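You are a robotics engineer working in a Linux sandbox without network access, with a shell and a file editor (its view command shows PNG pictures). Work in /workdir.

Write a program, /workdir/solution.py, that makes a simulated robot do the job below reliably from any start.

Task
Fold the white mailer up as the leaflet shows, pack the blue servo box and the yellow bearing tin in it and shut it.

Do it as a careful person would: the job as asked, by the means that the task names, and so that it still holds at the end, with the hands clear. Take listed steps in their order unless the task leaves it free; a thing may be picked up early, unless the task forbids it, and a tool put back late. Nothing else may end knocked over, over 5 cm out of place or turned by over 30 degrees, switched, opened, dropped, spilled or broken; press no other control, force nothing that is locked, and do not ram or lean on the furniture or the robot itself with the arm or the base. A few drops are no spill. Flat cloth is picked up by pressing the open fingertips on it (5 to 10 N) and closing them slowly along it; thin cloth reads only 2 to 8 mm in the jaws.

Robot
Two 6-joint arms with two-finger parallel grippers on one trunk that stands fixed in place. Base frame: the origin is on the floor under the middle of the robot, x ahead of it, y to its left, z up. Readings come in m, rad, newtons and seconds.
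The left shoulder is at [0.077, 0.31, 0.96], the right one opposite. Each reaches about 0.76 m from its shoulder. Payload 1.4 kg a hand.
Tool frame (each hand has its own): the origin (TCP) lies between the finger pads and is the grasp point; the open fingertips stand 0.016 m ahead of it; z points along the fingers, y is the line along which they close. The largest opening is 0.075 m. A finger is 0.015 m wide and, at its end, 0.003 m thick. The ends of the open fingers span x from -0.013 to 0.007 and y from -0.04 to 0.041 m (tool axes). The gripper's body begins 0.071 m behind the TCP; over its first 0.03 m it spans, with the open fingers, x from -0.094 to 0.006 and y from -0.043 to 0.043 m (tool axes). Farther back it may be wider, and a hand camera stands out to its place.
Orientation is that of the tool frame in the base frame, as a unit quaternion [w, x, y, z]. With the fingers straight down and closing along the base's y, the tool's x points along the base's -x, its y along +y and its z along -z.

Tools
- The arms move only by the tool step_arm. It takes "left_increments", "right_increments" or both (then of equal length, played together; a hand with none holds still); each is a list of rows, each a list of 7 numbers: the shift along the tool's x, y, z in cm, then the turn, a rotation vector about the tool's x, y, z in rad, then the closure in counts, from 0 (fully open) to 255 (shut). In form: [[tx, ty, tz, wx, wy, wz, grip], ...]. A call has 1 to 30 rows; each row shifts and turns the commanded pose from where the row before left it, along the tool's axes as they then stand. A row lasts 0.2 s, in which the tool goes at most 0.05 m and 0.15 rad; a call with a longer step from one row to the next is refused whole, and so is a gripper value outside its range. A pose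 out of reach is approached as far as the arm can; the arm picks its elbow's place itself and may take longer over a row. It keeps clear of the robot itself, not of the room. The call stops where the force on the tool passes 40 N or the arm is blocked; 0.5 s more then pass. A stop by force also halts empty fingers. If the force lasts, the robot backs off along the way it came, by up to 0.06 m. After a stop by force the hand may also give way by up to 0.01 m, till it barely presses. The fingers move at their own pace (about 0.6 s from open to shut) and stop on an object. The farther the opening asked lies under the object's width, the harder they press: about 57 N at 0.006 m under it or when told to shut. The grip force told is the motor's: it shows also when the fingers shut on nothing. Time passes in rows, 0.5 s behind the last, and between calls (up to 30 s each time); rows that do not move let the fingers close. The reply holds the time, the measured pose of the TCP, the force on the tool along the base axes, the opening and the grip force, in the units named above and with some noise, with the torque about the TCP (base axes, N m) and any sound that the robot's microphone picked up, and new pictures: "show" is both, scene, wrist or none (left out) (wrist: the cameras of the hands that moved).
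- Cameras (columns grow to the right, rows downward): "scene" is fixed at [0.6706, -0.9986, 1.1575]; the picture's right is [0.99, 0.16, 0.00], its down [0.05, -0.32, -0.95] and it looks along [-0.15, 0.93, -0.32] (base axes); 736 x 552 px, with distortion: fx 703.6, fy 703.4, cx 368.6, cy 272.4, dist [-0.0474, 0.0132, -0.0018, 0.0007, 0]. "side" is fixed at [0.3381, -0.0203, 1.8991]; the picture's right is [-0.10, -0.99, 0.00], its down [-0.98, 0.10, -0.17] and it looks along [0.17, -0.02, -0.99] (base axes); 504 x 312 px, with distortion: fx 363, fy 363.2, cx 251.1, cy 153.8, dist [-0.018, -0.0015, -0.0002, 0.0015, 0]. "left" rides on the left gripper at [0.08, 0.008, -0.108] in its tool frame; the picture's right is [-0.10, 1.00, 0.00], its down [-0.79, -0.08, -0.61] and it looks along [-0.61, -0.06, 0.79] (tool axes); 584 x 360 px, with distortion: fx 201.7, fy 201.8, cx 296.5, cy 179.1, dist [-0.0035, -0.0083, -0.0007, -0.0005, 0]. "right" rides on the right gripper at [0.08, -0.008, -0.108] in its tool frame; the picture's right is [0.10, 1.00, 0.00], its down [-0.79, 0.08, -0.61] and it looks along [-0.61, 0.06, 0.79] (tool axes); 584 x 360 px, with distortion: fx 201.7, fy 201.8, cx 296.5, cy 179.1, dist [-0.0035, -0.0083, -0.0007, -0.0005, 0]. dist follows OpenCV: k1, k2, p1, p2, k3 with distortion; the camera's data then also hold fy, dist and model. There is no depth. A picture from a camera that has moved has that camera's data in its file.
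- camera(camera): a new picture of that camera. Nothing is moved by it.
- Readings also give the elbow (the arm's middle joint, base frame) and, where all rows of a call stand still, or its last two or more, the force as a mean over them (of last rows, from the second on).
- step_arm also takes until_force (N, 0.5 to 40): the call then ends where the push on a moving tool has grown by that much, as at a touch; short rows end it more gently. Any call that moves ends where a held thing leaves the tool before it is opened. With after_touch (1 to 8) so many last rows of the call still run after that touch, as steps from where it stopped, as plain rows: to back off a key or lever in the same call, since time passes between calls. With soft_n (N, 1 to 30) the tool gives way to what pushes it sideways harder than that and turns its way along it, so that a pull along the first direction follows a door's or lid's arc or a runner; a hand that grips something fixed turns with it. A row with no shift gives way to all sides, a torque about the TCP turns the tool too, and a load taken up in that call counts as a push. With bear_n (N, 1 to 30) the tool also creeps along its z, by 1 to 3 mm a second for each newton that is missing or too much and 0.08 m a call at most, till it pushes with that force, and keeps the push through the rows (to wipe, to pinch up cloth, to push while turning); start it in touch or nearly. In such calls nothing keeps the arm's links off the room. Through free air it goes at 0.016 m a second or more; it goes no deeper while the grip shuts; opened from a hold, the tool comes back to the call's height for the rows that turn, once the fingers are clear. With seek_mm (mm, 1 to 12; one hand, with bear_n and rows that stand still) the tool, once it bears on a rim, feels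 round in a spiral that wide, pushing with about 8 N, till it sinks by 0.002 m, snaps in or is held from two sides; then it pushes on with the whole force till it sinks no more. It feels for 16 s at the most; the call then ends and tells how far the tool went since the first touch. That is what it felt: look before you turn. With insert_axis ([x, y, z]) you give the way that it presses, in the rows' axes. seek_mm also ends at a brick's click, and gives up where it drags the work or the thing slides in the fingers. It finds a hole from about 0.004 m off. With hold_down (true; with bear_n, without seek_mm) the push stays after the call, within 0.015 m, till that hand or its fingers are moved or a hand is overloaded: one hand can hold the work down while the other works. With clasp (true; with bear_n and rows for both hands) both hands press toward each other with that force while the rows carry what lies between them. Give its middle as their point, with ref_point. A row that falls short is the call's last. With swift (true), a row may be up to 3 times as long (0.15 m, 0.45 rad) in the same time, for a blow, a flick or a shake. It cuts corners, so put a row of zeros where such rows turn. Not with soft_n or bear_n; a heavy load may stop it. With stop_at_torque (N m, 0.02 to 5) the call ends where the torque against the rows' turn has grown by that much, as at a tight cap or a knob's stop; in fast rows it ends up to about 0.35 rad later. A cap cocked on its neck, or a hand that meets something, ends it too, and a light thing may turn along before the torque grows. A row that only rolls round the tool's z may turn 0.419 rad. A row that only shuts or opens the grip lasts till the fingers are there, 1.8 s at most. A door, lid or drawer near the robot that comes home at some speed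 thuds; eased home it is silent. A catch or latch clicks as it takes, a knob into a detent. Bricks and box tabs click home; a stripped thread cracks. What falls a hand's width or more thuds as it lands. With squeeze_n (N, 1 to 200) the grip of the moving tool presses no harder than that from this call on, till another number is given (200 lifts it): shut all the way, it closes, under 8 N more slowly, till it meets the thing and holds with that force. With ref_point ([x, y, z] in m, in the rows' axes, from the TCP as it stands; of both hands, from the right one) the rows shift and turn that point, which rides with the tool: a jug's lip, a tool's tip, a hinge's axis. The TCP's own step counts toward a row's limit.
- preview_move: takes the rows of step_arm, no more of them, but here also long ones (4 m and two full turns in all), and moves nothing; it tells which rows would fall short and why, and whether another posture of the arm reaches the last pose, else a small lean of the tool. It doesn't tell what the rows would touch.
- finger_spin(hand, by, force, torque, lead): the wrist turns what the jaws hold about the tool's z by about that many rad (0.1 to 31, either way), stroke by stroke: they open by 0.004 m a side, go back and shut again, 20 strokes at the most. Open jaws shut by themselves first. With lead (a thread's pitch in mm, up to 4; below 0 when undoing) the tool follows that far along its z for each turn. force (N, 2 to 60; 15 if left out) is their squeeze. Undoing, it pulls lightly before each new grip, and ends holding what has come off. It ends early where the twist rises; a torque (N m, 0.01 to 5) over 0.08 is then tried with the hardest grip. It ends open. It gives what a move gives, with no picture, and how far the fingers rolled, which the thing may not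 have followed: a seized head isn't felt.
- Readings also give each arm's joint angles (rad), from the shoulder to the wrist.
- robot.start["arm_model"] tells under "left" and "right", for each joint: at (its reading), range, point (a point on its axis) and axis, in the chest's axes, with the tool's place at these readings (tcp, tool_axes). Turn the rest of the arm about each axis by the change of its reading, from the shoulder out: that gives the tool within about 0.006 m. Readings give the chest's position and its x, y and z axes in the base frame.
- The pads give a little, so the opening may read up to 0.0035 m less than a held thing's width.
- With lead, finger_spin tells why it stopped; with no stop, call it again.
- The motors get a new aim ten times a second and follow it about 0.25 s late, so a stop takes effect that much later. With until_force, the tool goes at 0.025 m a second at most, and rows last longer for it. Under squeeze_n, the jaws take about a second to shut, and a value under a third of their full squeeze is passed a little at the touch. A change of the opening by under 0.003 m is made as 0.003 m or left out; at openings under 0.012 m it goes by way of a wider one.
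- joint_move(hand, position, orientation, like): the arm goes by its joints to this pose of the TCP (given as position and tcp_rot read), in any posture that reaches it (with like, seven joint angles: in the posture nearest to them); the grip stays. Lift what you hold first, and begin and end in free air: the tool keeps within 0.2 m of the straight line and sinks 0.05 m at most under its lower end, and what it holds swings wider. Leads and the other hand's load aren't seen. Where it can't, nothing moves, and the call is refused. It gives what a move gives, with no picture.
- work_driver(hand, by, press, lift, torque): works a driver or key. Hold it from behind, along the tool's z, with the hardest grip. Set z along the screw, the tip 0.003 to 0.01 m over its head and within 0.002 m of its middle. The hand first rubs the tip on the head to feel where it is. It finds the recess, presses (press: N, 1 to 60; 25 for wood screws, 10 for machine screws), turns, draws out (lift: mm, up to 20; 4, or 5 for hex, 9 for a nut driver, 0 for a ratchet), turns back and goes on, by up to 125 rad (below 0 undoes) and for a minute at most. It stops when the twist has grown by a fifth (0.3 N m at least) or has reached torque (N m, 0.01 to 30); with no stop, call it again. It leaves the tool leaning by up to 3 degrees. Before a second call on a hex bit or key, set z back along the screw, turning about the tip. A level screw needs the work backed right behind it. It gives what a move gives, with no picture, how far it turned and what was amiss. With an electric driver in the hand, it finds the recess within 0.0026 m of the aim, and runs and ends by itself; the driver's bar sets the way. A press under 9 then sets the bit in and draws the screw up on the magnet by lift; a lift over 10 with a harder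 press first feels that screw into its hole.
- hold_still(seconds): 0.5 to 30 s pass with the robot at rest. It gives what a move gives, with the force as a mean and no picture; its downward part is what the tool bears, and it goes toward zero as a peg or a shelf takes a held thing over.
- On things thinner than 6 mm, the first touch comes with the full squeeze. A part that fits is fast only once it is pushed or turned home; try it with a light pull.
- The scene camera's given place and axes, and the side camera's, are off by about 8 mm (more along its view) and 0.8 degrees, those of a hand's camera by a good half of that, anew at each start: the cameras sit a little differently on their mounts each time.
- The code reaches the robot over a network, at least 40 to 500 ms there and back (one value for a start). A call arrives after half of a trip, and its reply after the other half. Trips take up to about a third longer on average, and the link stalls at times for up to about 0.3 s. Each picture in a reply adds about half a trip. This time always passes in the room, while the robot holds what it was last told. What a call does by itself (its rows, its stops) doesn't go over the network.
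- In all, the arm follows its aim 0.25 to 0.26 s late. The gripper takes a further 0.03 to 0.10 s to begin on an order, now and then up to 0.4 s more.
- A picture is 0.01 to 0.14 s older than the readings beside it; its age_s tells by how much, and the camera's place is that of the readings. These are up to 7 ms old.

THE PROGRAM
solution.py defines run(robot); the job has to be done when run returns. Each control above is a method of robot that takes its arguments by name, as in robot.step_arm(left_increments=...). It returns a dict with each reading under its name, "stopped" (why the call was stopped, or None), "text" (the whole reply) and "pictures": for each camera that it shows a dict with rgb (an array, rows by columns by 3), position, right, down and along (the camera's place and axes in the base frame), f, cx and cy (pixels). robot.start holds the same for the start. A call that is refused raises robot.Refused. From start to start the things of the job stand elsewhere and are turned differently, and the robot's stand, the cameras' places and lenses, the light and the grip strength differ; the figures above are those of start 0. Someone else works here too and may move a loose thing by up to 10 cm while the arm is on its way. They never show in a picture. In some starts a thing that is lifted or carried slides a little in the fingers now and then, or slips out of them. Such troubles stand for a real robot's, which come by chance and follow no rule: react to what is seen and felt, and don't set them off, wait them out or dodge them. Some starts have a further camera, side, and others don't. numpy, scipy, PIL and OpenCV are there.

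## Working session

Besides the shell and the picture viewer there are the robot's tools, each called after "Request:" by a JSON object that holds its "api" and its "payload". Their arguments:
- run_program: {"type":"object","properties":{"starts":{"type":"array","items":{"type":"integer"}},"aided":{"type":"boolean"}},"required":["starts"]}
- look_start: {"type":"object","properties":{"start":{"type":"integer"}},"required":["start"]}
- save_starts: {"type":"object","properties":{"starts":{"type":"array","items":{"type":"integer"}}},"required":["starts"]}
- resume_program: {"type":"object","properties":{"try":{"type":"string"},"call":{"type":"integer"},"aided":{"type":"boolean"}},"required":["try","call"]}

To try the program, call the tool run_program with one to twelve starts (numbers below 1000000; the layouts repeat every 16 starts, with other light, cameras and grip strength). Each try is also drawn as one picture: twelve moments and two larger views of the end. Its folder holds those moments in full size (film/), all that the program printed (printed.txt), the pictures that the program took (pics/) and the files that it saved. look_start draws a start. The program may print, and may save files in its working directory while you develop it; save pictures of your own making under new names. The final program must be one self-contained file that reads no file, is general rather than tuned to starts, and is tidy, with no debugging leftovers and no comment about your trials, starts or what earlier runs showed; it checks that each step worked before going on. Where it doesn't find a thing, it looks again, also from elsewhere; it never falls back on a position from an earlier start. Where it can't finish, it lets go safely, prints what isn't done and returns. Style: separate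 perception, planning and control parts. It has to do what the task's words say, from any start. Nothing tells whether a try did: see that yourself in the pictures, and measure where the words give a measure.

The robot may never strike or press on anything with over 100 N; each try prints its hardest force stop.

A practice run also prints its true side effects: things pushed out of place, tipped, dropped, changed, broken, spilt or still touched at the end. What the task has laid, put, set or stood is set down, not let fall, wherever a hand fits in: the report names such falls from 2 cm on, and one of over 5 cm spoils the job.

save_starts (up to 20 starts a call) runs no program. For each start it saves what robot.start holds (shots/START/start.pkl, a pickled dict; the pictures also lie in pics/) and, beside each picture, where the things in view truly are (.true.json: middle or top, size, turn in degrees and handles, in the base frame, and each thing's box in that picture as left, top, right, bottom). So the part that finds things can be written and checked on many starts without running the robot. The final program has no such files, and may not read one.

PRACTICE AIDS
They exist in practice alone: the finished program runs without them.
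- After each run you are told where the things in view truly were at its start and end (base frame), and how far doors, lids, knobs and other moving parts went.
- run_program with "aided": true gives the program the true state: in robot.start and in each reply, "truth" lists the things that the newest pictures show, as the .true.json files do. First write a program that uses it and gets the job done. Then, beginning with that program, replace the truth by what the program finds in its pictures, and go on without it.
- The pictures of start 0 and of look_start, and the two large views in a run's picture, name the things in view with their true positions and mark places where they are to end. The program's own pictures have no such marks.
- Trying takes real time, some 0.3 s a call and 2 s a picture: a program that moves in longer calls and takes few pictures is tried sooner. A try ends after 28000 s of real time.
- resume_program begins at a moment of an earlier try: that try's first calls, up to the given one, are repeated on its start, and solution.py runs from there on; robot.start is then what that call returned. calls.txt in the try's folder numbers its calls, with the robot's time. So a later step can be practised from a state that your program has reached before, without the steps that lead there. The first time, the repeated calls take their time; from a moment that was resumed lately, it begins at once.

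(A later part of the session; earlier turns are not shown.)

```bash
cd /workdir; cat src/50_planning.py src/60_control.py dev/harness.py
```

```text
# ======================================================================================
# Planning
# ======================================================================================

class Way:
    """A point on a hand's way: its true pose, opening (m) and the push (N) it is to give.

    The step is the longest row (m) on the leg that leads there; rest is rows spent there.
    """

    FREE = 0.03

    def __init__(self, tool, opening=None, push=(0, 0, 0), step=FREE, rest=0):
        self.tool, self.opening, self.push = tool, opening, np.asarray(push, float)
        self.step, self.rest = step, rest


UP = np.array([0.0, 0.0, 1.0])
HAND_CORNERS = np.array([mm(x, y, z) for xs, ys, zs in (((105,), (-20, 20), (-96, -129)),
                                                        ((-94, 8), (-48, 48), (-54, -84)),
                                                        ((-74, -14), (-28, 28), (-120, -160, -200)))
                         for x in xs for y in ys for z in zs])
SHELF_X, SHELF_Z = 0.16, 0.905


def leaning(bearing, lean, roll=0):
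    """Tool axes with the fingers leaning toward a bearing; unrolled, the camera trails (degrees)."""
    return rot_z(rad(bearing)) @ rot_y(-rad(lean)) @ DOWN @ rot_z(rad(roll))


def tip_at(point, R):
    """The tool's pose with the middle of the fingertips at a point."""
    return pose(point - R @ TIP, R)


def tip_drop(R, opening=0.0):
    """How far the fingertips' lowest corner lies under their middle."""
    return 0.0063 * abs(R[2, 0]) + (0.004 + opening / 2) * abs(R[2, 1])


def ease(arm, tools):
    """How freely an arm takes these poses: from 1 on, clear of its joints' ends and the trunk."""
    worst = np.inf
    for tool in tools:
        tool = getattr(tool, "tool", tool)
        corners = apply(tool, HAND_CORNERS)
        body = np.maximum(corners[:, 0] - SHELF_X, corners[:, 2] - SHELF_Z).min()
        worst = min(worst, joint_room(arm.joints(tool)) / 0.08, body / 0.025)
        if worst < 0:
            break
    return worst


def first_free(arm, plans):
    """The first of these ways that the arm takes freely, else the freest; and its ease."""
    best = (None, -np.inf)
    for plan in plans:
        score = ease(arm, plan)
        if score > best[1]:
            best = (plan, score)
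        if score >= 1:
            break
    return best


# Nooks in the flat blank's rim: a fingertip's place in them, the way out, how well they hold it.
NOOKS = [(mm(side * x, y, 0), unit([side * out_x, out_y, 0]), cone) for side in (1, -1)
         for x, y, out_x, out_y, cone in ((154, 63, 1, 1, 70), (154, -63, 1, -1, 70),
                                          (110, 121, 1, 0.3, 65), (90, 227, 1, 0.8, 60))]
NOOKS.append((mm(0, -116, 0), unit([0, -1, 0]), 38))
CAGES = [(a, b) for a in NOOKS for b in NOOKS if a is not b
         and unit(a[0] - b[0]) @ a[1] > np.cos(rad(a[2])) and unit(b[0] - a[0]) @ b[1] > np.cos(rad(b[2]))]


def cage_way(start, end, nook, opposite, R):
    """A fingertip goes down into a nook of the blank, takes it along and leaves it."""
    blanks = [blend(start, end, t) for t in np.linspace(0, 1, 7)]
    spots = np.array([apply(T, nook[0]) for T in blanks]) + UP * tip_drop(R)
    inward = np.array([T[:3, :3] @ unit(opposite[0] - nook[0]) for T in blanks])
    onward = np.gradient(spots, axis=0)
    onward /= np.linalg.norm(onward, axis=1)[:, None] + 0.002
    beside = spots[0] + 0.015 * start[:3, :3] @ nook[1]
    leave = 0.007 * end[:3, :3] @ nook[1]

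    def at(spot, push=(0, 0, 0), **pace):
        return Way(tip_at(spot, R), 0, push, **pace)

    return [at(beside + 0.06 * UP), at(beside + 0.025 * UP), at(beside, -2 * UP, step=0.008, rest=1),
            at(spots[0], 2.6 * inward[0] - 2 * UP, step=0.006, rest=1),
            *[at(spots[k], inward[k] + 1.6 * onward[k] - 2 * UP, step=0.012) for k in range(7)],
            at(spots[-1], inward[-1] - 2 * UP, rest=1),
            at(spots[-1] + leave + 0.002 * UP, step=0.004),
            at(spots[-1] + 2 * leave + 0.06 * UP, step=0.02)]


def plan_slide(arms, blank, goal, table_edge):
    """Ways for both hands that slide the blank as far toward a goal as one stroke can."""
    turn = gap(blank, goal)[1]
    for part in np.array([1, 0.7, 0.5, 0.3, 0.15]) * min(1, rad(65) / (turn + 1e-9)):
        end, choices = blend(blank, goal, part), []
        for cage in CAGES:
            spots = np.array([apply(blend(blank, end, t), [nook[0] for nook in cage]) for t in (0, 0.5, 1)])
            if spots[..., 0].min() < table_edge + 0.022 or (spots[:, 0, 1] - spots[:, 1, 1]).min() < 0.14:
                continue
            ways, cost = {}, sum(70 - nook[2] for nook in cage) / 200 + 0.05 * unit(cage[0][1] + cage[1][1] + UP)[1]**2
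            for hand, nook, opposite, spot in zip(HANDS, cage, cage[::-1], spots[1]):
                bearing = deg(np.arctan2(*(spot - arm_root(hand))[1::-1]))
                ways[hand], score = first_free(arms[hand], (
                    cage_way(blank, end, nook, opposite, leaning(bearing, lean, roll * SIDE[hand]))
                    for lean in (0, 7, 14, 20) for roll in (0, 45, -45, 80, -80)))
                cost += 1 + ways[hand][0].tool[2, 2] if score >= 1 else np.inf
            choices.append((cost, ways))
        if choices and min(cost for cost, _ in choices) < np.inf:
            return min(choices, key=lambda choice: choice[0])[1], end
    raise Unfinished("the blank lies where the hands cannot slide it")


def pinch_way(crease, along, width, tilt, flip, turn=48, press=13, behind=0.004):
    """One finger holds the blank down behind a crease while the other takes the flap's edge up.

    Returns the way down, the pinch and the way off.
    """
    opening = min(width + behind + 0.008, OPENING)
    R = rot_x(rad(-2.5)) @ rot_y(rad(tilt)) @ rot_z(np.pi * flip) @ DOWN
    down = tip_at(np.array([along, opening / 2 - behind, BOARD / 2 + 0.0063 * abs(R[2, 0])]), R)
    pivot = np.array([0, -behind - 0.004, BOARD])

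    def at(height, turn, jaws, force, inward=0.0, **pace):
        turned = pose(pivot + UP * height) @ pose(R=rot_x(rad(turn))) @ pose(-pivot - [0, inward, 0])
        return Way(crease @ turned @ down, jaws, -force * UP, **pace)

    shut, bite = width - 0.02, (opening - width - behind) / 2
    return ([at(0.06, 0, opening, 0), at(0.025, 0, opening, 0), at(0, 0, opening, 1, step=0.008),
             at(0, 0, opening, press, rest=1)],
            [at(0, 0, shut, press, bite, rest=4), at(0, turn, shut, press, bite, step=0.012)],
            [at(0, turn, OPENING, 3, step=0.02, rest=2), at(0.03, turn, OPENING, 0, step=0.02),
             at(0.07, turn / 2, OPENING, 0)])


def hold_way(box, spot, R, press=12):
    """A shut hand comes down on a flat panel and presses it to the table; and its way back."""
    R = box[:3, :3] @ R
    point = apply(box, mm(*spot, 3)) + UP * tip_drop(R)

    def at(height, force=0, **pace):
        return Way(tip_at(point + height * UP, R), 0, -force * UP, **pace)

    return ([at(0.08), at(0.025), at(0, 1, step=0.008), at(0, press, rest=1)],
            [at(0, 1), at(0.012, step=0.008), at(0.08)])


def round_crease(crease, along, radius, angle, behind):
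    """A point behind a flap that stands at an angle (mm, degrees)."""
    return apply(crease, mm(along, 0, 1.5) + rot_x(rad(angle)) @ mm(0, radius, -behind))


# ======================================================================================
# Control
# ======================================================================================

def read_pose(reply, hand):
    w, x, y, z = reply[f"{hand}_tcp_rot"]
    return pose(reply[f"{hand}_position"], Rotation.from_quat([x, y, z, w]).as_matrix())


class Hands:
    """Moves both hands in true poses, making up for the joints' errors and friction."""

    ROWS_PER_CALL = 30

    def __init__(self, robot):
        self.robot, self.reply = robot, robot.start
        self.cameras = list(robot.start["pictures"])
        self.arms, self.command, self.goal, self.aim, self.heading = {}, {}, {}, {}, {}
        for hand in HANDS:
            tool = read_pose(self.reply, hand)
            seat = inverse(tool) @ View(robot.start["pictures"][hand]).pose
            self.arms[hand] = ArmModel(hand, seat)
            self.command[hand] = tool
            self.goal[hand] = Way(tool, self.reply[f"{hand}_gripper_width"])
            self.aim[hand], self.heading[hand] = self.joints(hand), np.zeros(6)
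        self.friction = {hand: JOINT_FRICTION.copy() for hand in HANDS}
        self.fixed = {}

    def joints(self, hand):
        return backward(hand, read_pose(self.reply, hand))

    def tool(self, hand):
        """Where the hand truly is."""
        q = self.joints(hand)
        flex = JOINT_FLEX * joint_load(hand, q, self.goal[hand].push)
        return self.arms[hand].tool(q - flex, self.heading[hand])

    def width(self, hand):
        return self.reply[f"{hand}_gripper_width"]

    def recalibrated(self):
        """Restate the hands' goals after their models have changed."""
        for hand in HANDS:
            self.goal[hand].tool = self.arms[hand].tool(self.aim[hand], self.heading[hand])

    def look(self, camera):
        view = View(self.robot.camera(camera=camera)["pictures"][camera])
        if camera in HANDS:
            view.pose = self.tool(camera) @ self.arms[camera].camera_in_tool()
        elif camera in self.fixed:
            view.pose = self.fixed[camera]
        return view

    def _rows(self, hand, way):
        """The increments that take the command to one point of a way."""
        arm = self.arms[hand]
        q = arm.joints(way.tool, self.heading[hand])
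        if joint_room(q) < -0.02:
            raise Unfinished(f"the {hand} hand cannot reach {np.round(way.tool[:3, 3], 3)}")
        self.heading[hand] = np.clip(self.heading[hand] + (q - self.aim[hand]) / 0.002, -1, 1)
        self.aim[hand], self.goal[hand] = q, way
        lead = self.friction[hand] * self.heading[hand]
        lead += joint_load(hand, q, way.push) * (1 / JOINT_STIFFNESS + JOINT_FLEX)
        return self._row_to(hand, q + lead)

    def _row_to(self, hand, q):
        target = forward(hand, np.clip(q, JOINT_LOW + 0.003, JOINT_HIGH - 0.003))
        step = inverse(self.command[hand]) @ target
        shift, turn = step[:3, 3], rot_log(step[:3, :3])
        part = min(1, 0.048 / (np.linalg.norm(shift) + 1e-9), 0.145 / (np.linalg.norm(turn) + 1e-9))
        self.command[hand] = self.command[hand] @ nudge(part * np.concatenate([shift, turn]))
        closure = int(round(255 * np.clip(1 - self.goal[hand].opening / OPENING, 0, 1)))
        return [*map(float, 100 * part * shift), *map(float, part * turn), closure]

    def _send(self, rows, **options):
        self.reply = self.robot.step_arm(**{f"{h}_increments": r for h, r in rows.items()}, **options)
        if self.reply["stopped"] or "out of reach" in self.reply["text"]:
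            for hand in HANDS if self.reply["stopped"] else rows:
                self.command[hand] = read_pose(self.reply, hand)
                self.aim[hand], self.heading[hand] = self.joints(hand), np.zeros(6)
                self.goal[hand] = Way(self.tool(hand), self.goal[hand].opening)
            return False
        return True

    def move(self, ways, carrying=False, **options):
        """Take the hands along their ways together; false if the robot stopped short.

        ways: {hand: a pose, a Way or a list of them}. Unless the hand is carrying something,
        it goes on when card slips from between its fingers.
        """
        ways = {h: [w if isinstance(w, Way) else Way(w) for w in (v if isinstance(v, list) else [v])]
                for h, v in ways.items()}
        dense = self._fill_in(ways)
        for hand, way in dense.items():
            for point in way:
                if not self.arms[hand].reaches(point.tool, -0.02):
                    raise Unfinished(f"the {hand} hand cannot reach {np.round(point.tool[:3, 3], 3)}")
        while left := len(next(iter(dense.values()))):
            done, resting = min(left, self.ROWS_PER_CALL), dict(self.goal)
            rows = {hand: [self._rows(hand, point) for point in way[:done]] for hand, way in dense.items()}
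            if not self._send(rows, **options):
                slip = re.search(r"row (\d+).*left the tool", self.reply["text"])
                if carrying or not slip:
                    return False
                done = int(slip[1])
                dense = {hand: dense[hand] + dense[hand][-1:] if hand in dense else [resting[hand]] * (left + 1)
                         for hand in HANDS}
            dense = {hand: way[done:] for hand, way in dense.items()}
        return True

    def _fill_in(self, ways):
        """The ways with one point for each row."""
        dense = {hand: [self.goal[hand]] for hand in ways}
        for k in range(max(map(len, ways.values()))):
            legs = {h: (dense[h][-1], v[k] if k < len(v) else dense[h][-1]) for h, v in ways.items()}
            paths = {hand: self._path(hand, *leg) for hand, leg in legs.items()}
            count = max(self._row_count(paths[hand], *leg) for hand, leg in legs.items())
            rest = max(v[k].rest for v in ways.values() if k < len(v))
            for hand, (a, b) in legs.items():
                opening = a.opening if b.opening is None else b.opening
                dense[hand] += [Way(paths[hand](t), opening, a.push + t * (b.push - a.push))
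                                for t in [*(np.arange(1, count + 1) / count)] + [1] * rest]
        return {hand: way[1:] for hand, way in dense.items()}

    def _path(self, hand, a, b):
        """The poses along a leg: straight where it is slow, else evenly by the joints."""
        if b.step < Way.FREE:
            return lambda t: blend(a.tool, b.tool, t)
        first, last = backward(hand, a.tool), backward(hand, b.tool)
        return lambda t: b.tool if t == 1 else forward(hand, first + t * (last - first))

    @staticmethod
    def _row_count(path, a, b):
        tools = [path(t) for t in np.linspace(0, 1, 5)]
        shift, turn = 4 * np.max([gap(*pair) for pair in zip(tools, tools[1:])], 0)
        rows = max(shift / b.step, turn / min(0.125, 6 * b.step), np.linalg.norm(b.push - a.push) / 6)
        return max(1, int(np.ceil(rows - 1e-3)))

# development only
import pickle,glob,os,time,traceback
np.set_printoptions(precision=4,suppress=True,linewidth=170)
_LOG=open('log.txt','w');SHOTS=[]
def note(*a): print(*a,file=_LOG,flush=True)
SHORT=lambda n:''.join(w[0] for w in n.replace('white mailer ','').split()).upper()
class Spy:
    def __init__(s,robot): s.r=robot;s.start=robot.start;s.n=0;s.Refused=robot.Refused;s.last=robot.start;s.truth={};s.tag='';s._tr(robot.start)
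    def _tr(s,r):
        t=r.get('truth')
        if isinstance(t,dict): t=t['things']
        s.fresh={x['name']:x for x in t or []};s.truth.update(s.fresh)
    def __getattr__(s,name):
        f=getattr(s.r,name)
        def g(**k):
            r=f(**k);s.n+=1;s._tr(r)
            if 'time_s' in r: s.last=r
            extra=[l for l in r['text'].split('\n') if l and not any(l.startswith(k) for k in('left_','right_','chest','time_s','left joints allow','right joints allow','taken','stops so far'))]
            if extra or r['stopped']: note('  #%d'%s.n,*[e.split('(the readings')[0].split('; the comm')[0] for e in extra or [r['stopped']]])
            return r
        return g
_look=Hands.look
def _look2(self,camera,tag=None):
    v=_look(self,camera);sp=self.robot
    SHOTS.append(dict(tag=f'{camera} {sp.tag if tag is None else tag} #{sp.n}',cam=camera,pic=dict(rgb=v.rgb,position=v.pose[:3,3],right=v.pose[:3,0],down=v.pose[:3,1],along=v.pose[:3,2],f=v.focal[0],fy=v.focal[1],cx=v.centre[0],cy=v.centre[1],dist=v.distortion),truth=dict(sp.fresh),tools={h:self.tool(h) for h in HANDS},widths={h:self.width(h) for h in HANDS},joints={h:self.joints(h) for h in HANDS},W=getattr(self,'W',None)))
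    return v
Hands.look=_look2
def true_frame(sp):
    m=sp.truth['white mailer'];return on_table(*m['centre'][:2],rad(m['yaw']))
def angles(sp,only=None):
    m=sp.truth.get('white mailer')
    if not m: return ''
    return ' '.join(f'{SHORT(n)}={t["now"]:.0f}' for n,t in sorted(sp.fresh.items()) if 'now' in t and (SHORT(n) in only.split() if only else abs(t['now'])>0.5))+f' @{m["centre"][0]*1000:.0f},{m["centre"][1]*1000:.0f},{m["yaw"]:.0f}'+(f' tilt {m["tilt"]}' if m.get('tilt') else '')
def checkpoint(hands,name,**state):
    sp=hands.robot;d={k:v for k,v in hands.__dict__.items() if k not in('robot','reply')}
    d['arms']={h:(a.seat,a.errors) for h,a in hands.arms.items()};d['goal']={h:w.__dict__ for h,w in hands.goal.items()}
    r=sp.hold_still(seconds=0.5);hands.reply=r
    pickle.dump(dict(h=d,state=state,n=sp.n,truth=sp.truth,name=name,key=(r['time_s'],r['left_position'],r['right_position'])),open(f'ck_{name}.pkl','wb'));note(f'CHECKPOINT {name} call {sp.n}')
def restore(sp):
    r=sp.start
    if r['time_s']==0: return None,None,None
    best=None
    for f in glob.glob('/workdir/runs/*/ck_*.pkl'):
        c=pickle.load(open(f,'rb'));k=c['key'];e=abs(k[0]-r['time_s'])*0.001+np.abs(np.r_[k[1],k[2]]-np.r_[r['left_position'],r['right_position']]).sum()-1e-14*os.path.getmtime(f)
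        if best is None or e<best[0]: best=(e,c,f)
    e,c,f=best;note('resumed',f,round(e,4))
    h=Hands.__new__(Hands);h.__dict__.update(c['h']);h.robot=sp;h.reply=r;sp.n=c['n'];sp.truth={**c['truth'],**sp.truth}
    for k in HANDS:
        a=ArmModel(k,h.arms[k][0]);a.errors=h.arms[k][1];h.arms[k]=a;h.goal[k]=Way(**h.goal[k])
    return h,c['name'],c['state']
def run(robot):
    sp=Spy(robot);t=time.time()
    try: main(sp)
    except Exception: note(traceback.format_exc()[-900:])
    finally:
        note('calls',sp.n,'real',round(time.time()-t));pickle.dump(SHOTS,open('shots.pkl','wb'))
```

```bash
cd /workdir; cat dev/xlib.py
```

```text
def begin(sp):
    hands,name,state=restore(sp)
    if hands is None:
        hands=Hands(sp);B=survey(hands)
        if sp.truth: hands.W=B@inverse(true_frame(sp));note('world shift',np.round((B-true_frame(sp))[:2,3]*1000,1),round(deg(yaw_of(hands.W)),1))
        checkpoint(hands,'survey',B=B);return hands,'survey',dict(B=B)
    return hands,name,state
def at(B,p,R,tip=TIP): return B@pose(mm(*p)-R@tip,R)
def where(hands,h,B,tip=TIP): return np.round(apply(inverse(B)@hands.tool(h),tip)*1000,1)
def att(toward,t,roll=0): return rot_z(rad(toward))@rot_y(-rad(t))@DOWN@rot_z(rad(roll))
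def tilted(toward,t): return att(toward,t)[:,2]
def truthB(hands): return hands.W@true_frame(hands.robot)
def now(sp,n): return sp.truth['white mailer '+n]['now']
def status(hands,B,tag,*hs):
    note(tag,*[f"{h[0]}{where(hands,h,B)} w{hands.width(h)*1000:.0f}/{hands.reply[h+'_gripper_force']:.0f} F{np.round(B[:3,:3].T@hands.reply[h+'_contact_force']).astype(int)}" for h in hs],angles(hands.robot))
def lowest(R,w=0):
    "how far the fingertips' lowest corner lies under their middle (mm)"
    return 6.3*abs(R[2,0])+(4+w*500)*abs(R[2,1])

def cage(hands,A,C,nooks,press=2.0,mu=0.8,step=0.012,squeeze=1.0):
    T=np.linspace(0,1,7);P={h:np.array([apply(blend(A,C,t),mm(*nooks[h],0)) for t in T]) for h in HANDS};ways={}
    for h in HANDS:
        s=SIDE[h];R=attitude([0,0,-1],[-.5,-s,0]);I=P[OTHER[h]]-P[h];I/=np.linalg.norm(I,axis=1)[:,None]
        D=np.gradient(P[h],axis=0);D/=np.linalg.norm(D,axis=1)[:,None];dn=np.array([0,0,-press])
        out=A[:3,:3]@np.r_[np.sign(nooks[h]),0]*.009
        def W(p,f=(0,0,0),**k): return Way(pose(p-R@TIP,R),0,f,**k)
        ways[h]=[[W(P[h][0]+out+[0,0,.06]),W(P[h][0]+out+[0,0,.025]),W(P[h][0]+out,dn,step=.008,rest=1)],
                 [W(P[h][0],dn+I[0]*(squeeze+mu*press),step=.006,rest=1)],
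                 [W(P[h][k],dn+I[k]*squeeze+D[k]*mu*press,step=step) for k in range(7)]+[W(P[h][6],dn+I[6]*squeeze,rest=1)],
                 [W(P[h][6]-.006*I[6]+[0,0,.002],step=.004),W(P[h][6]-.01*I[6]+[0,0,.05],step=.02)]]
    for k in range(4):
        hands.move({h:ways[h][k] for h in HANDS})
        if k<3: status(hands,(A,A,C)[k],'cage',*HANDS)
    note('wanted',np.round((inverse(hands.W)@C)[:2,3]*1000),round(deg(yaw_of(inverse(hands.W)@C))),'got',angles(hands.robot))
def W(B,p,R,opening=0,push=(0,0,0),**k): return Way(tip_at(apply(B,mm(*p)),B[:3,:3]@R),opening,B[:3,:3]@np.array(push,float),**k)
def polar(name,along,r,th,off,ang={}): return round_crease(crease_frame(name,{k:rad(v) for k,v in ang.items()}),along,r,th,off)*1000
def flat(x): return [x] if isinstance(x,Way) else [w for y in x for w in flat(y)]
def lift(hands,h,n,al,wd,wait=4,**k):
    sp=hands.robot;only=' '.join(SHORT(k) for k in CREASES if k.startswith(n) or 'top' in n and k==h+' inner wall')
    for attempt in range(4):
        C=truthB(hands)@crease_frame(n)
        for t,flip in((t,f) for t in sorted(range(-45,46,5),key=abs) for f in((0,1) if h=='left' else (1,0))):
            on,bite,off=w=pinch_way(C,al,wd,t,flip,**k)
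            if ease(hands.arms[h],flat(w))>=1: break
        ok=hands.move({h:on}) and hands.move({h:bite},squeeze_n=9)
        held=ok and hands.width(h)>wd-.014 and hands.reply[h+'_gripper_force']>3
        note(n,t,flip,held,where(hands,h,C),round(hands.width(h)*1000,1),hands.reply[h+'_gripper_force'],angles(sp,only))
        if held: sp.hold_still(seconds=wait)
        hands.move({h:off if ok else on[0]});note('  ',angles(sp,only))
        if held: break
def ang(sp): return {k:sp.truth['white mailer '+k]['now'] for k in CREASES if 'white mailer '+k in sp.truth}
def sweep(B,n,A,al,th,r,off,att,f=0,rad_f=0,**k):
    C=crease_frame(n,{k:rad(v) for k,v in A.items()})
    return W(B,round_crease(C,al,r,th,off)*1000,leaning(*att),0,C[:3,:3]@rot_x(rad(th))@[0,-rad_f,f],**{'step':.012,**k})
def seen(hands,h,B,n,A,tag,only):
    p=where(hands,h,B@crease_frame(n,{k:rad(v) for k,v in A.items()}));note(tag,'al%.0f r%.0f th%.0f'%(p[0],np.hypot(p[1],p[2]-1.5),deg(np.arctan2(p[2]-1.5,p[1]))%360),angles(hands.robot,only))
def up(w,d=.05,v=UP,**k): return Way(pose(d*np.asarray(v))@w.tool,w.opening,**k)
def roll_way(B,h,y=-15,tilt=22):
    s=SIDE[h];C=B@crease_frame(h+' outer wall');out=[]
    def at(I,lean,gap,f=(0,0),t=tilt,**k):
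        R=rot_x(rad(-lean))@rot_y(rad(t*s))@rot_z(np.pi*(s>0))@DOWN
        mid=mm(-s*y,*I)+rot_x(rad(-lean))@mm(0,gap/2,0)
        return Way(C@tip_at(mid,R),gap/1000,C[:3,:3]@np.r_[0,f],**{'step':.012,**k})
    def P(r,a): return np.array([r*np.cos(rad(a)),r*np.sin(rad(a))])
    enter=[at((145,70),50,0,t=0,step=.03),at((142,28),50,0,t=0,step=.03),at((138,9),50,0,t=0,step=.008)]
    rise=[at((105,9),50,0,(-.5,0),t=0,step=.008)]+[at(P(103,a)+[0,1.5],55,g,P(.8,a+90),t=t,step=.015) for a,g,t in((20,0,5),(40,0,10),(60,20,15),(80,45,20),(97,60,22))]
    over=[]
    for psi,oz in((130,38),(155,36),(180,35),(205,32),(230,27),(250,23)):
        I=np.array([-3.5,61])+P(41,psi)+P(3,psi-90);d=np.array([2.5,oz])-I
        over.append(at(I,min(55,deg(np.arctan2(-d[1],d[0]))),np.hypot(*d),P(1.2,psi+90)*[0,1] if psi>150 else P(1,psi+90),step=.008))
    home=at((-3.5,22),0,0,(0,-1),rest=5)
    return enter,rise,over,home,[at((-3.5-15,22),0,30,rest=3),at((-3.5-15,85),0,30,step=.02)]
def jaws(B,h,mid,lean,gap,f=(0,0),y=-15,t=22,**k):
    s=SIDE[h];C=B@crease_frame(h+' outer wall');R=rot_x(rad(-lean))@rot_y(rad(t*s))@rot_z(np.pi*(s>0))@DOWN
    return Way(C@tip_at(mm(-s*y,*mid),R),gap/1000,C[:3,:3]@np.r_[0,f],**{'step':.008,**k})
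def score_way(crease, along, width, tilt, flip, turn=48, press=18, opening=OPENING, drag=.006,inward=0):
    R=rot_y(rad(tilt))@rot_z(np.pi*flip)@DOWN
    low=.0063*abs(R[2,0])
    def at(edge,turn,height=0,push=(0,0),jaws=opening,about=0,**pace):
        # turned about the outer finger's tip (about=0) or the inner one's
        tool=tip_at(np.array([along,edge-opening/2,low+(BOARD if about else 0)]),R)
        pivot=np.array([0,edge-about*(opening+.004),BOARD if about else 0])
        return Way(crease@pose(pivot+UP*height)@pose(R=rot_x(rad(turn)))@pose(-pivot)@tool,jaws,crease[:3,:3]@np.r_[0,push],**pace)
    a,b=width+.010,width-drag
    on=[at(a,-8,.06),at(a,-8,.025),at(a,-8,0,(0,-1.5),step=.008,rest=1),at(b,-8,0,(-1.2,-1.2),step=.004,rest=1)]
    down=[at(b,-2.3,0,(-.5,-3),step=.004),at(b,-1.5,0,(0,-press),about=1,rest=1)]
    shut=width-.02
    bite=[at(b,-1.5,0,(0,-press),shut,1,rest=3)]+[at(b,t,0,(-inward,-press),shut,1,step=.012) for t in(3,7,12,18,26,36,turn)]
    off=[at(b,turn,0,(0,-3),OPENING,1,step=.02,rest=2),at(b,turn,.03,(0,0),OPENING,1,step=.02),at(b,turn/2,.07,(0,0),OPENING,1)]
    return on,down,bite,off
def score(hands,h,n,al,wd,wait=4,squeeze=6,**k):
    sp=hands.robot;only=' '.join(SHORT(k) for k in CREASES if k.startswith(n) or 'top' in n and k==h+' inner wall')
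    def st(t): 
        C=truthB(hands)@crease_frame(n);w=hands.width(h);s=np.sign((C[:3,:3].T@hands.tool(h)[:3,1])[1])
        note(' ',t,'A',where(hands,h,C,TIP-[0,s*w/2,0])[1:],'B',where(hands,h,C,TIP+[0,s*w/2,0])[1:],round(w*1000,1),hands.reply[h+'_gripper_force'],np.round(C[:3,:3].T@hands.reply[h+'_contact_force'])[1:],angles(sp,only))
    C=truthB(hands)@crease_frame(n)
    for t,flip in((t,f) for t in sorted(range(-45,46,5),key=abs) for f in((0,1) if h=='left' else (1,0))):
        on,down,bite,off=w=score_way(C,al,wd,t,flip,**k)
        if ease(hands.arms[h],flat(w))>=1: break
    note(n,t,flip)
    hands.move({h:on[:3]},squeeze_n=squeeze);st('land');hands.move({h:on[3:]});st('drag');hands.move({h:down});st('down')
    hands.move({h:bite[0]});st('bite');[(hands.move({h:b}),st('turn')) for b in bite[1:]]
    sp.hold_still(seconds=wait)
    hands.move({h:off});note('  ',angles(sp,only))
def fing(B,h,I,lean,gap,f=(0,0),y=-15,t=22,**k):
    "by the inner finger's tip"
    return jaws(B,h,np.array(I)+gap/2*np.array([np.cos(rad(lean)),-np.sin(rad(lean))]),lean,gap,f,y,t,**k)
def P2(r,a): return np.array([r*np.cos(rad(a)),r*np.sin(rad(a))])
def inner_tip(hands,h,C):
    w=hands.width(h);s=np.sign((C[:3,:3].T@hands.tool(h)[:3,1])[1]);return where(hands,h,C,TIP-[0,s*w/2,0])[1:],where(hands,h,C,TIP+[0,s*w/2,0])[1:]
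def strad(B,h,o,beta,s,gap,c=0,f=(0,0),**k):
    return jaws(B,h,P2(59,o)+[0,1.5]-P2(s,beta)+P2(c,beta-90),90-beta,gap,f,**k)
def chain(B,h,o,t,i,r=42,d=45,f=(0,0),off=(0,0),top=57,**k):
    O=P2(r,o)+[0,1.5]+P2(2+off[0],o-90);I=P2(59,o)+[0,1.5]+P2(6.9,o+t)+P2(d,o+t+i)+P2(2+off[1],o+t+i-90)
    v=O-I;lean=deg(np.arctan2(-v[1],v[0]))
    return fing(B,h,I,min(lean,top),min(np.hypot(*v),72),f,**k)
def mir(h,b,l,r): return (b,l,r) if h=='left' else (180-b,l,-r)
def holder(hands,h,B,spot,at,f):
    "designed for the right hand"
    s=SIDE[h];return hold_way(B,(s*spot[0],spot[1]),leaning(*mir(OTHER[h],*at)),f)
def back_wall(hands):
    sp=hands.robot;B=truthB(hands);L='left';n='back wall'
    on,off=hold_way(B,(70,-5),leaning(150,38,-90),14)
    def P(th,x,o,lean,f=1.2,fx=0,**k):
        return W(B,polar('back wall',x,124,th,o),leaning(10-10*min(th/60,1),lean,-85),0,f*rot_x(rad(th))@UP+[fx,0,0],**{'step':.012,**k})
    R=leaning(10,52,-85)
    def st(t): p=where(hands,'left',B);note(t,p,round(deg(np.arctan2(p[2]-1.5,p[1]-56.5))),angles(sp,'BW L LLW ROW LBE RBE'))
    hands.move({L:[W(B,(-165,180,70),R),W(B,(-160,180,30),R),W(B,(-155,180,10),R,step=.008),W(B,(-155,180,10),R,rest=1)],'right':on})
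    hands.move({L:[W(B,(-102,180,10),R,0,(1,0,0),step=.008),P(12,-98,0,56,fx=1),P(30,-96,0,65,fx=1),P(46,-96,0,68,fx=1)]});st('up')
    sp.hold_still(seconds=2)
    hands.move({L:[P(25,-100,0,65,0),P(7,-105,0,58,0),P(7,-65,0,58,0,fx=.5)]+[P(th,-60,o,l) for th,o,l in((20,6,68),(45,8,70),(70,8,65),(90,8,60),(108,8,60))]});st('108')
    sp.hold_still(seconds=2)
    hands.move({L:[P(th,-60,8,60,0,step=.025) for th in(90,70,50)]});st('back')
    B=truthB(hands);on2,off2=hold_way(B,(145,-20),leaning(172,33,90),15)
    hands.move({'right':off});hands.move({'right':on2})
    hands.move({L:[P(th,-60,8,60) for th in(70,90,110,125,138)]});st('138')
    S=lambda th,r,x,a,f,rf=0,**k:sweep(B,n,{},x,th,r,7,a,f,rf,**k)
    a=(-25,33,10)
    hands.move({L:[S(138,105,-55,(-5,54,-65),1.3,.8),S(138,90,-50,(-10,48,-45),1.5,1),S(138,70,-40,(-18,40,-17),2,1.3),S(138,47,-30,a,3,1.8)]});st('slid')
    hands.move({L:[S(146,47,-30,a,8),S(153,47,-30,a,14,rest=2)]});st('pressed')
    sp.hold_still(seconds=3);st('held')
    hands.move({L:[S(140,47,-30,a,3),S(135,70,-40,(-18,40,-17),1,-.5),S(132,105,-55,(-5,54,-65),.8,-.5)]+[P(th,-60,8,60,0,step=.025) for th in(125,105,85,70)]});st('back')
    hands.move({'right':off2,L:W(B,(-190,120,120),leaning(0,55,-85),step=.025)})
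def front_wall(hands):
    sp=hands.robot;B=truthB(hands);L='left';A={}
    on,off=hold_way(B,(35,20),leaning(165,35,-25),18)
    n='front wall';at=(28,42,20);path=[sweep(B,n,A,40,th,r,o,at,f) for th,r,o,f in((12,74,8,0),(23,55,14,.5),(38,52,13,1.5),(55,50,10,2),(75,49,7,2.3),(95,48,7,2.4),(115,48,7,2.4),(132,47,7,2.4),(146,47,7,8),(153,47,7,14))]
    hands.move({L:[W(B,(-170,-60,120),leaning(10,35,0)),up(path[0],.07),up(path[0],.02),path[0]],'right':on})
    hands.move({L:path[1:]});seen(hands,L,B,n,A,'fw','FW BW LFE');sp.hold_still(seconds=3);seen(hands,L,B,n,A,'held','FW BW LFE')
    hands.move({L:[sweep(B,n,A,40,138,48,7,at,2)]+[sweep(B,n,A,40,th,49,7,at,step=.025) for th in(110,80,70)]});seen(hands,L,B,n,A,'back','FW BW LFE')
    hands.move({L:up(hands.goal[L],.06)})
def ears(hands,h):
    sp=hands.robot;B=truthB(hands);A=ang(sp);s=-SIDE[h];H=h[0].upper();only=f'FW BW {H}FE {H}BE'
    n=h+' front ear';a0=A[n]-22
    path=[sweep(B,n,A,-92*s,th,40,8,mir(h,20-20*np.clip(th/100,0,1),40,0),f) for th,f in((a0,0),(a0+25,.5),(10,.8),(40,.8),(70,.8),(100,.8),(125,.8),(145,1.5))]
    hands.move({h:[up(path[0],.06),*path]});seen(hands,h,B,n,A,'ear',only);sp.hold_still(seconds=3)
    hands.move({h:[sweep(B,n,A,-92*s,th,42,8,mir(h,0,40,0),step=.025) for th in(110,70)]})
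    n=h+' back ear';a0=A[n]-22
    path=[sweep(B,n,A,92*s,th,42,8,mir(h,b,l,-88),f) for th,b,l,f in((a0,0,50,0),(a0+25,0,50,.5),(10,5,50,.8),(40,25,50,.8),(70,40,52,.8),(100,45,56,.8),(125,45,58,.8),(145,45,58,1.5))]
    out=-B[:3,0]*s
    hands.move({h:[W(B,(-170*s,0,90),leaning(*mir(h,0,45,-45))),up(up(path[0],.05,out),.03),up(path[0],.04,out),*path]});seen(hands,h,B,n,A,'ear',only);sp.hold_still(seconds=3)
    hands.move({h:[sweep(B,n,A,92*s,th,42,8,mir(h,40,52,-88),step=.025) for th in(110,70)]+[W(B,(-180*s,-20,100),leaning(*mir(h,20,45,-60)))]});note(angles(sp))
def repush(hands,h):
    sp=hands.robot;B=truthB(hands);A={};s=-SIDE[h]
    at=mir(h,28,42,20);p=[sweep(B,'front wall',A,60*s,th,50,7,at,f) for th,f in((60,0),(80,.6),(95,1))]
    hands.move({h:[W(B,(-130*s,-100,110),leaning(*at)),up(p[0],.05),*p]});note('fw',angles(sp,'FW BW'))
    hands.move({h:[p[1],p[0],up(p[0],.05),W(B,(-190*s,-20,120),leaning(*mir(h,10,50,-50)))]})
    p=[sweep(B,'back wall',A,-65*s,th,124,8,mir(h,0,60,-85),f,step=.02) for th,f in((65,0),(80,.3),(95,.5))];out=W(B,(-190*s,120,110),leaning(*mir(h,0,55,-85)))
    hands.move({h:[out,*p]});note('bw',angles(sp,'FW BW'))
    hands.move({h:[p[1],p[0],out]});note(angles(sp))
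def leave(hands,h,B):
    hands.move({h:[up(hands.goal[h],.012,step=.008),up(hands.goal[h],.09),W(B,(170*SIDE[h],-30,130),leaning(*mir(h,10,30,-30)))]})
def ear_hold(B,h,lean=38):
    s=SIDE[h];R=leaning(*mir(h,0,lean,180));E=lambda z,g,f,**k:W(B,(96*s,0,z),R,g/1000,(0,0,-f),**k)
    return [E(130,72,0),E(85,72,0),E(63,72,1,step=.008),E(62,72,6,rest=1),E(59,60,7,rest=1),E(55,48,8,rest=1),E(52,38,8,rest=2)]
def roll(hands,L,B,finish=True):
    sp=hands.robot;C=B@crease_frame(L+' outer wall');H=L[0].upper()
    def st(t): note(t,*inner_tip(hands,L,C),round(hands.width(L)*1000),hands.reply[L+'_gripper_force'],angles(sp,f'{H}OW {H}WT {H}IW FW BW {H}FE {H}BE'))
    hands.move({L:[fing(B,L,P2(84,52),55,25,P2(.4,140)),fing(B,L,P2(80,68),55,35,P2(.6,160)),fing(B,L,P2(79,82),55,40,(-.8,0))]},squeeze_n=10);st('risen')
    for I,lean,gap,f in(((-3,77),55,44,(-1.5,-.5)),((-9,75),55,42,(-2.5,-2)),((-14,70),50,38,(-2,-3.5)),((-19,64),45,34,(-1,-4))):
        hands.move({L:fing(B,L,I,lean,gap,f)});st(I)
    for s,r,d,f in(((89,80,45),36,22,(0,-2.5)),((89,88,55),33,30,(0,-1.5)),((89,90,70),26,38,(0,-1.2))):
        hands.move({L:chain(B,L,*s,r,d,f)});st(s)
    hands.move({L:jaws(B,L,(-3.5,23),0,0,(0,-3),rest=3)},squeeze_n=10);st('sq10')
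    hands.move({L:jaws(B,L,(-3.5,23),0,0,(0,-3),rest=3)},squeeze_n=30);st('sq30')
    if finish: hands.move({L:roll_way(B,L)[-1]});st('off');hands.look(L)
def E_(B,h,g,f=12,lean=38,**k): return W(B,(96*SIDE[h],0,np.interp(g,(18,38,48,60,72),(47,53,57,61,63))),leaning(*mir(h,0,lean,180)),g/1000,(0,0,-f),**k)
def roll(hands,L,B,finish=True,other=None):
    sp=hands.robot;C=B@crease_frame(L+' outer wall');H=L[0].upper()
    def st(t): note(t,*inner_tip(hands,L,C),round(hands.width(L)*1000),hands.reply[L+'_gripper_force'],angles(sp,f'{H}OW {H}WT {H}IW FW BW {H}FE {H}BE {H}LW'))
    def close(*G):
        if other: hands.move({other:[E_(B,other,g,rest=1) for g in G]});st(f'closed {G[-1]}')
    hands.move({L:[fing(B,L,P2(84,52),55,25,P2(.4,140)),fing(B,L,P2(80,68),55,35,P2(.6,160)),fing(B,L,P2(79,84),55,40,(-.8,0))]},squeeze_n=10);st('risen')
    close(60,48,36,28)
    for I,lean,gap,f in(((-3,77),55,44,(-1.5,-.5)),((-9,75),55,42,(-2.5,-2)),((-14,70),50,38,(-2,-3.5)),((-19,64),45,34,(-1,-4))):
        hands.move({L:fing(B,L,I,lean,gap,f)});st(I)
    close(16)
    for s,r,d,f in(((89,80,45),36,22,(0,-2.5)),((89,88,55),33,30,(0,-1.5)),((89,90,70),26,38,(0,-1.2))):
        hands.move({L:chain(B,L,*s,r,d,f)});st(s)
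    hands.move({L:jaws(B,L,(-3.5,23),0,0,(0,-3),rest=3)},squeeze_n=10);st('sq10')
    hands.move({L:jaws(B,L,(-3.5,23),0,0,(0,-3),rest=3)},squeeze_n=30);st('sq30')
    if finish: hands.move({L:roll_way(B,L)[-1]});st('off');hands.look(L)
def side_log(hands,L,B):
    sp=hands.robot;C=B@crease_frame(L+' outer wall');H=L[0].upper()
    def st(t): note(t,*inner_tip(hands,L,C),round(hands.width(L)*1000),hands.reply[L+'_gripper_force'],np.round(C[:3,:3].T@hands.reply[L+'_contact_force'])[1:],angles(sp,f'{H}OW {H}WT {H}IW FW BW {H}FE {H}BE {H}LW'))
    return st
def prefold(hands,L,B):
    sp=hands.robot;st=side_log(hands,L,B);o=now(sp,L+' outer wall')
    hands.move({L:[fing(B,L,P2(150,35),45,10,step=.02),strad(B,L,o,o+22,-78,40,step=.02),strad(B,L,o,o+22,7,40,step=.012)]},squeeze_n=25);st('in')
    hands.move({L:[strad(B,L,o,o+35,7,25),strad(B,L,o,o+40,5,0,rest=3)]});st('sq')
    for oo,b in((35,95),(28,105),(22,117)):
        hands.move({L:strad(B,L,oo,b,2,0,f=P2(2,oo-90))});st((oo,b))
    sp.hold_still(seconds=2)
    hands.move({L:[strad(B,L,25,100,0,35,rest=2),strad(B,L,25,90,-80,35,step=.02)]});st('off')
def side_log(hands,L,B):
    sp=hands.robot;C=B@crease_frame(L+' outer wall');H=L[0].upper()
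    def st(t):
        a=[now(sp,L+' '+k) for k in('outer wall','wall top','inner wall')]
        note(t,*np.round(inner_tip(hands,L,C)).astype(int),round(hands.width(L)*1000),round(hands.reply[L+'_gripper_force']),np.round(C[:3,:3].T@hands.reply[L+'_contact_force'])[1:].astype(int),'/'.join('%.0f'%v for v in a),angles(sp,f'FW BW {H}FE {H}BE'))
    return st
def first_raise(hands,L,B):
    st=side_log(hands,L,B);enter,rise,*_=roll_way(B,L)
    hands.move({L:enter+rise[:3]+[fing(B,L,P2(100,60),55,15,P2(.8,150),t=13),fing(B,L,P2(100,85),55,35,P2(.8,170),t=18)]},squeeze_n=12);st('risen')
    hands.move({L:[fing(B,L,P2(100,60),55,30,step=.02),fing(B,L,P2(88,40),55,20,step=.02)]});st('back')
def prefold(hands,L,B):
    sp=hands.robot;st=side_log(hands,L,B);o=now(sp,L+' outer wall');K=dict(y=10,t=22)
    hands.move({L:[fing(B,L,P2(150,35),45,10,step=.02),strad(B,L,o,o+22,-78,40,step=.02,**K),strad(B,L,o,o+22,9,40,step=.012,**K)]},squeeze_n=25);st('in')
    hands.move({L:[strad(B,L,o,o+35,8,25,**K),strad(B,L,o-3,o+48,6,25,**K),strad(B,L,o-3,o+48,5,0,rest=3,**K)]});st('sq')
    for oo,b,s,f,q in((24,92,2,2,25),(14,100,0,3,45),(6,108,-2,5,45)):
        hands.move({L:strad(B,L,oo,b,s,0,f=(0,-f),**K)},squeeze_n=q);st((oo,b))
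    sp.hold_still(seconds=1)
    hands.move({L:[strad(B,L,8,105,-3,35,rest=2,**K),strad(B,L,15,100,-80,35,step=.02,**K)]});st('off')
def second_raise(hands,L,B):
    st=side_log(hands,L,B)
    hands.move({L:[fing(B,L,(85,115),50,30,step=.02),chain(B,L,22,58,10,r=50,off=(10,15),step=.02)]},squeeze_n=10);st('out')
    for s,r,d,f,off in(((35,58,12),46,42,(-.3,0),(0,0)),((50,58,12),42,42,(-.5,0),(0,2)),((65,58,12),42,45,(-.8,0),(0,6)),((80,58,12),42,45,(-1,0),(0,8))):
        hands.move({L:chain(B,L,*s,r,d,f,off)});st(s)
def hook(hands,L,B):
    st=side_log(hands,L,B)
    for s,r,d,f,off in(((90,60,12),42,45,(-2,0),(0,8)),((90,75,22),42,45,(-2,-.5),(0,0)),((90,80,40),38,42,(-2,-1),(0,0)),((90,80,62),28,45,(-1,-1),(0,0)),((90,78,78),14,48,(0,-1),(0,0))):
        hands.move({L:chain(B,L,*s,r,d,f,off)});st(s)
def click(hands,L,B):
    st=side_log(hands,L,B)
    for k in range(3):
        hands.move({L:[jaws(B,L,(-8,12),0,28,(0,-1),rest=1),jaws(B,L,(-3.5,12),0,0,(0,-1),rest=5)]},squeeze_n=200);st('full')
        hands.move({L:[jaws(B,L,(-3.5,12),0,15,rest=1),jaws(B,L,(-3.5,26),0,15,rest=1)]});st('loose')
        hands.move({L:jaws(B,L,(-3.5,26),0,0,(0,0),rest=8)},squeeze_n=7);st('light')
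        hands.move({L:[jaws(B,L,(-3.5,18),0,0,(0,-5),step=.004),jaws(B,L,(-3.5,10),0,0,(0,-8),rest=2,step=.004)]});st('down')
        if 'click' in hands.reply['text']: return True
def grip_side(hands,L,B,f=12):
    hands.move({L:[jaws(B,L,(-10,95),0,45,step=.02),jaws(B,L,(-3.5,25),0,45,step=.012),jaws(B,L,(-3.5,25),0,0,rest=3),jaws(B,L,(-3.5,25),0,0,(0,-f))]},squeeze_n=200)
def off_side(hands,L,B):
    hands.move({L:[jaws(B,L,(-3.5,20),0,45,rest=3),jaws(B,L,(-8,90),0,45,step=.02)]})
def ears(hands,h,top=152,force=2.5):
    sp=hands.robot;B=truthB(hands);A=ang(sp);s=-SIDE[h];H=h[0].upper();only=f'FW BW {H}FE {H}BE'
    n=h+' front ear';T=np.linspace(A[n]-22,top,int((top-A[n]+22)/25)+1);F=lambda th:np.interp(th,(T[0],T[1],125,top),(0,.7,.8,force))
    path=[sweep(B,n,A,-92*s,th,40,8,mir(h,20-20*np.clip(th/100,0,1),40,0),F(th)) for th in T]
    hands.move({h:[up(path[0],.06),*path]});seen(hands,h,B,n,A,'ear',only);sp.hold_still(seconds=2)
    hands.move({h:[sweep(B,n,A,-92*s,th,42,8,mir(h,0,40,0),step=.025) for th in(110,70)]})
    n=h+' back ear';T=np.linspace(A[n]-22,top,int((top-A[n]+22)/25)+1)
    path=[sweep(B,n,A,92*s,th,42,8,mir(h,np.interp(th,(0,40,70,100),(0,25,40,45)),np.interp(th,(40,125),(50,58)),-88),F(th)) for th in T]
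    out=-B[:3,0]*s
    hands.move({h:[W(B,(-170*s,0,90),leaning(*mir(h,0,45,-45))),up(up(path[0],.05,out),.03),up(path[0],.04,out),*path]});seen(hands,h,B,n,A,'ear',only);sp.hold_still(seconds=2)
    hands.move({h:[sweep(B,n,A,92*s,th,42,8,mir(h,40,52,-88),step=.025) for th in(110,70)]+[W(B,(-180*s,-20,100),leaning(*mir(h,20,45,-60)))]});note(angles(sp))
def prefold(hands,L,B,s0=11):
    sp=hands.robot;st=side_log(hands,L,B);o=now(sp,L+' outer wall');K=dict(y=-33,t=11)
    hands.move({L:[fing(B,L,P2(150,35),45,10,step=.02),strad(B,L,o,o+22,-78,40,step=.02,**K),strad(B,L,o,o+22,s0,40,step=.012,**K)]},squeeze_n=25);st('in')
    hands.move({L:[strad(B,L,o,o+35,s0,25,**K),strad(B,L,o-5,o+50,s0,25,**K)]});st('turned')
    hands.move({L:[strad(B,L,o-5,o+50,s0-2,0,rest=3,**K)]});st('sq')
    for oo,b,s,f,q in((22,92,3,2,25),(13,100,0,3,45),(6,106,-2,5,45)):
        hands.move({L:strad(B,L,oo,b,s,0,f=(0,-f),**K)},squeeze_n=q);st((oo,b))
    sp.hold_still(seconds=1)
    hands.move({L:[strad(B,L,8,103,-3,35,rest=2,**K),strad(B,L,15,100,-80,35,step=.02,**K)]});st('off')
def prefold(hands,L,B,dx=0,last=-12,lean=16):
    sp=hands.robot;st=side_log(hands,L,B);o=now(sp,L+' outer wall');K=dict(y=-33,t=11)
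    hands.move({L:[fing(B,L,P2(150,35),45,10,step=.02),strad(B,L,o,o+22,-78,40,step=.02,**K),strad(B,L,o,o+22,9,40,step=.012,**K)]},squeeze_n=30);st('in')
    hands.move({L:[jaws(B,L,(55+dx,19),25,32,**K),jaws(B,L,(57+dx,8),lean,24,(0,-2),**K),jaws(B,L,(57+dx,6),lean,24,(0,-6),rest=1,**K)]});st('down')
    hands.move({L:jaws(B,L,(57+dx,4),lean,0,(0,-8),rest=5,**K)});st('sq')
    for l in(2,last):
        hands.move({L:jaws(B,L,(57+dx,4),l,0,(0,-6),**K)},squeeze_n=50);st(l)
    sp.hold_still(seconds=1)
    hands.move({L:[strad(B,L,8,103,-3,35,rest=2,**K),strad(B,L,15,100,-80,35,step=.02,**K)]});st('off')
def item(hands,n):
    m=hands.robot.truth[n];return hands.W@on_table(*m['centre'][:2],rad(m['yaw'])),m['size']
def pack(hands,h,n,x,wd):
    sp=hands.robot;I,size=item(hands,n);note(n,size)
    def G(T,R,z,g,f=0,**k): return Way(tip_at(T[:3,3]+UP*z/1000,R),g/1000,(0,0,-f),**k)
    yaw=deg(yaw_of(I))+(90 if size[1]>size[0] else 0)
    Rs=[leaning(yaw+a,0) for a in((0,180) if 'box' in n else range(0,360,15))]
    R=max(Rs,key=lambda R:-abs(hands.arms[h].joints(G(I,R,5,0).tool)[5]))
    hands.move({h:[G(I,R,130,75),G(I,R,45,75),G(I,R,5,75,step=.01,rest=1)]},squeeze_n=20)
    hands.move({h:G(I,R,5,0,rest=5)});note('grip',hands.width(h),hands.reply[h+'_gripper_force'],where(hands,h,I))
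    B=truthB(hands);T=B@pose(mm(x,0,3));R2=B[:3,:3]@leaning(*mir(h,0,0,0));F=B@pose(mm(x*1.2,-40,3));F0=B@pose(mm(np.sign(x)*220,-70,3))
    hands.move({h:[G(I,R,30,0,step=.012),G(I,R,100,0),G(F0,R2,100,0),G(F,R2,95,0),G(T,R2,80,0,step=.02),G(T,R2,25,0,step=.015),G(T,R2,5,0,2,step=.006,rest=1)]},carrying=True);note('down',hands.width(h),where(hands,h,B),hands.reply[h+'_contact_force'],angles(sp,'L FW BW'))
    hands.move({h:[G(T,R2,5,wd+9,rest=3),G(T,R2,80,wd+9,step=.015),G(F,R2,100,wd+9),G(F0,R2,110,wd+9)]});note(sp.truth[n],angles(sp,'L FW BW'))
def grip_front(hands,h,B,x=40,f=10,tilt=0):
    R=leaning(*mir(h,0,tilt,0));G=lambda z,g,f=0,**k:W(B,(x*SIDE[h],-57,z),R,g/1000,(0,0,-f),**k)
    return [G(110,30),G(75,30),G(35,30,step=.012),G(35,0,rest=3),G(35,0,f)],[G(35,30,rest=2),G(80,30,step=.015),G(120,30)]
def wing(hands,h,B,gap=18,depth=45,lean=58,z=135):
    sp=hands.robot;s=SIDE[h];R=leaning(*mir(h,0,lean,0));A=ang(sp);H=h[0].upper()
    Lf=B@panel_poses({k:rad(A[k]) for k in('back wall','lid')})['lid']@pose(mm(0,115.5,1.5),rot_x(-np.pi/2))@pose(mm(0,0,-60.5))
    def J(x,y,g,**k): return W(Lf,(s*(87.3+x),y+g/2,z),R,g/1000,**{'step':.012,**k})
    st=lambda t:note(t,where(hands,h,Lf),round(hands.width(h)*1000),round(hands.reply[h+'_gripper_force']),angles(sp,f'L BW {H}LW TF'))
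    hands.move({h:[J(90,-30,10,step=.03),J(80,22,20,step=.02),J(36,22,20)]},squeeze_n=10);st('behind')
    hands.move({h:[J(36,0,20),J(30,-20,32),J(14,-32,42)]});st('half')
    hands.move({h:[J(-10,-34,42),J(-depth,-30,38)]});st('in')
    hands.move({h:J(-depth,2-gap,gap,rest=6)});st('shut')
    hands.move({h:[J(-depth,-30,40,rest=1),J(50,-30,40,step=.02),J(80,-50,40,step=.03)]});st('out')
```

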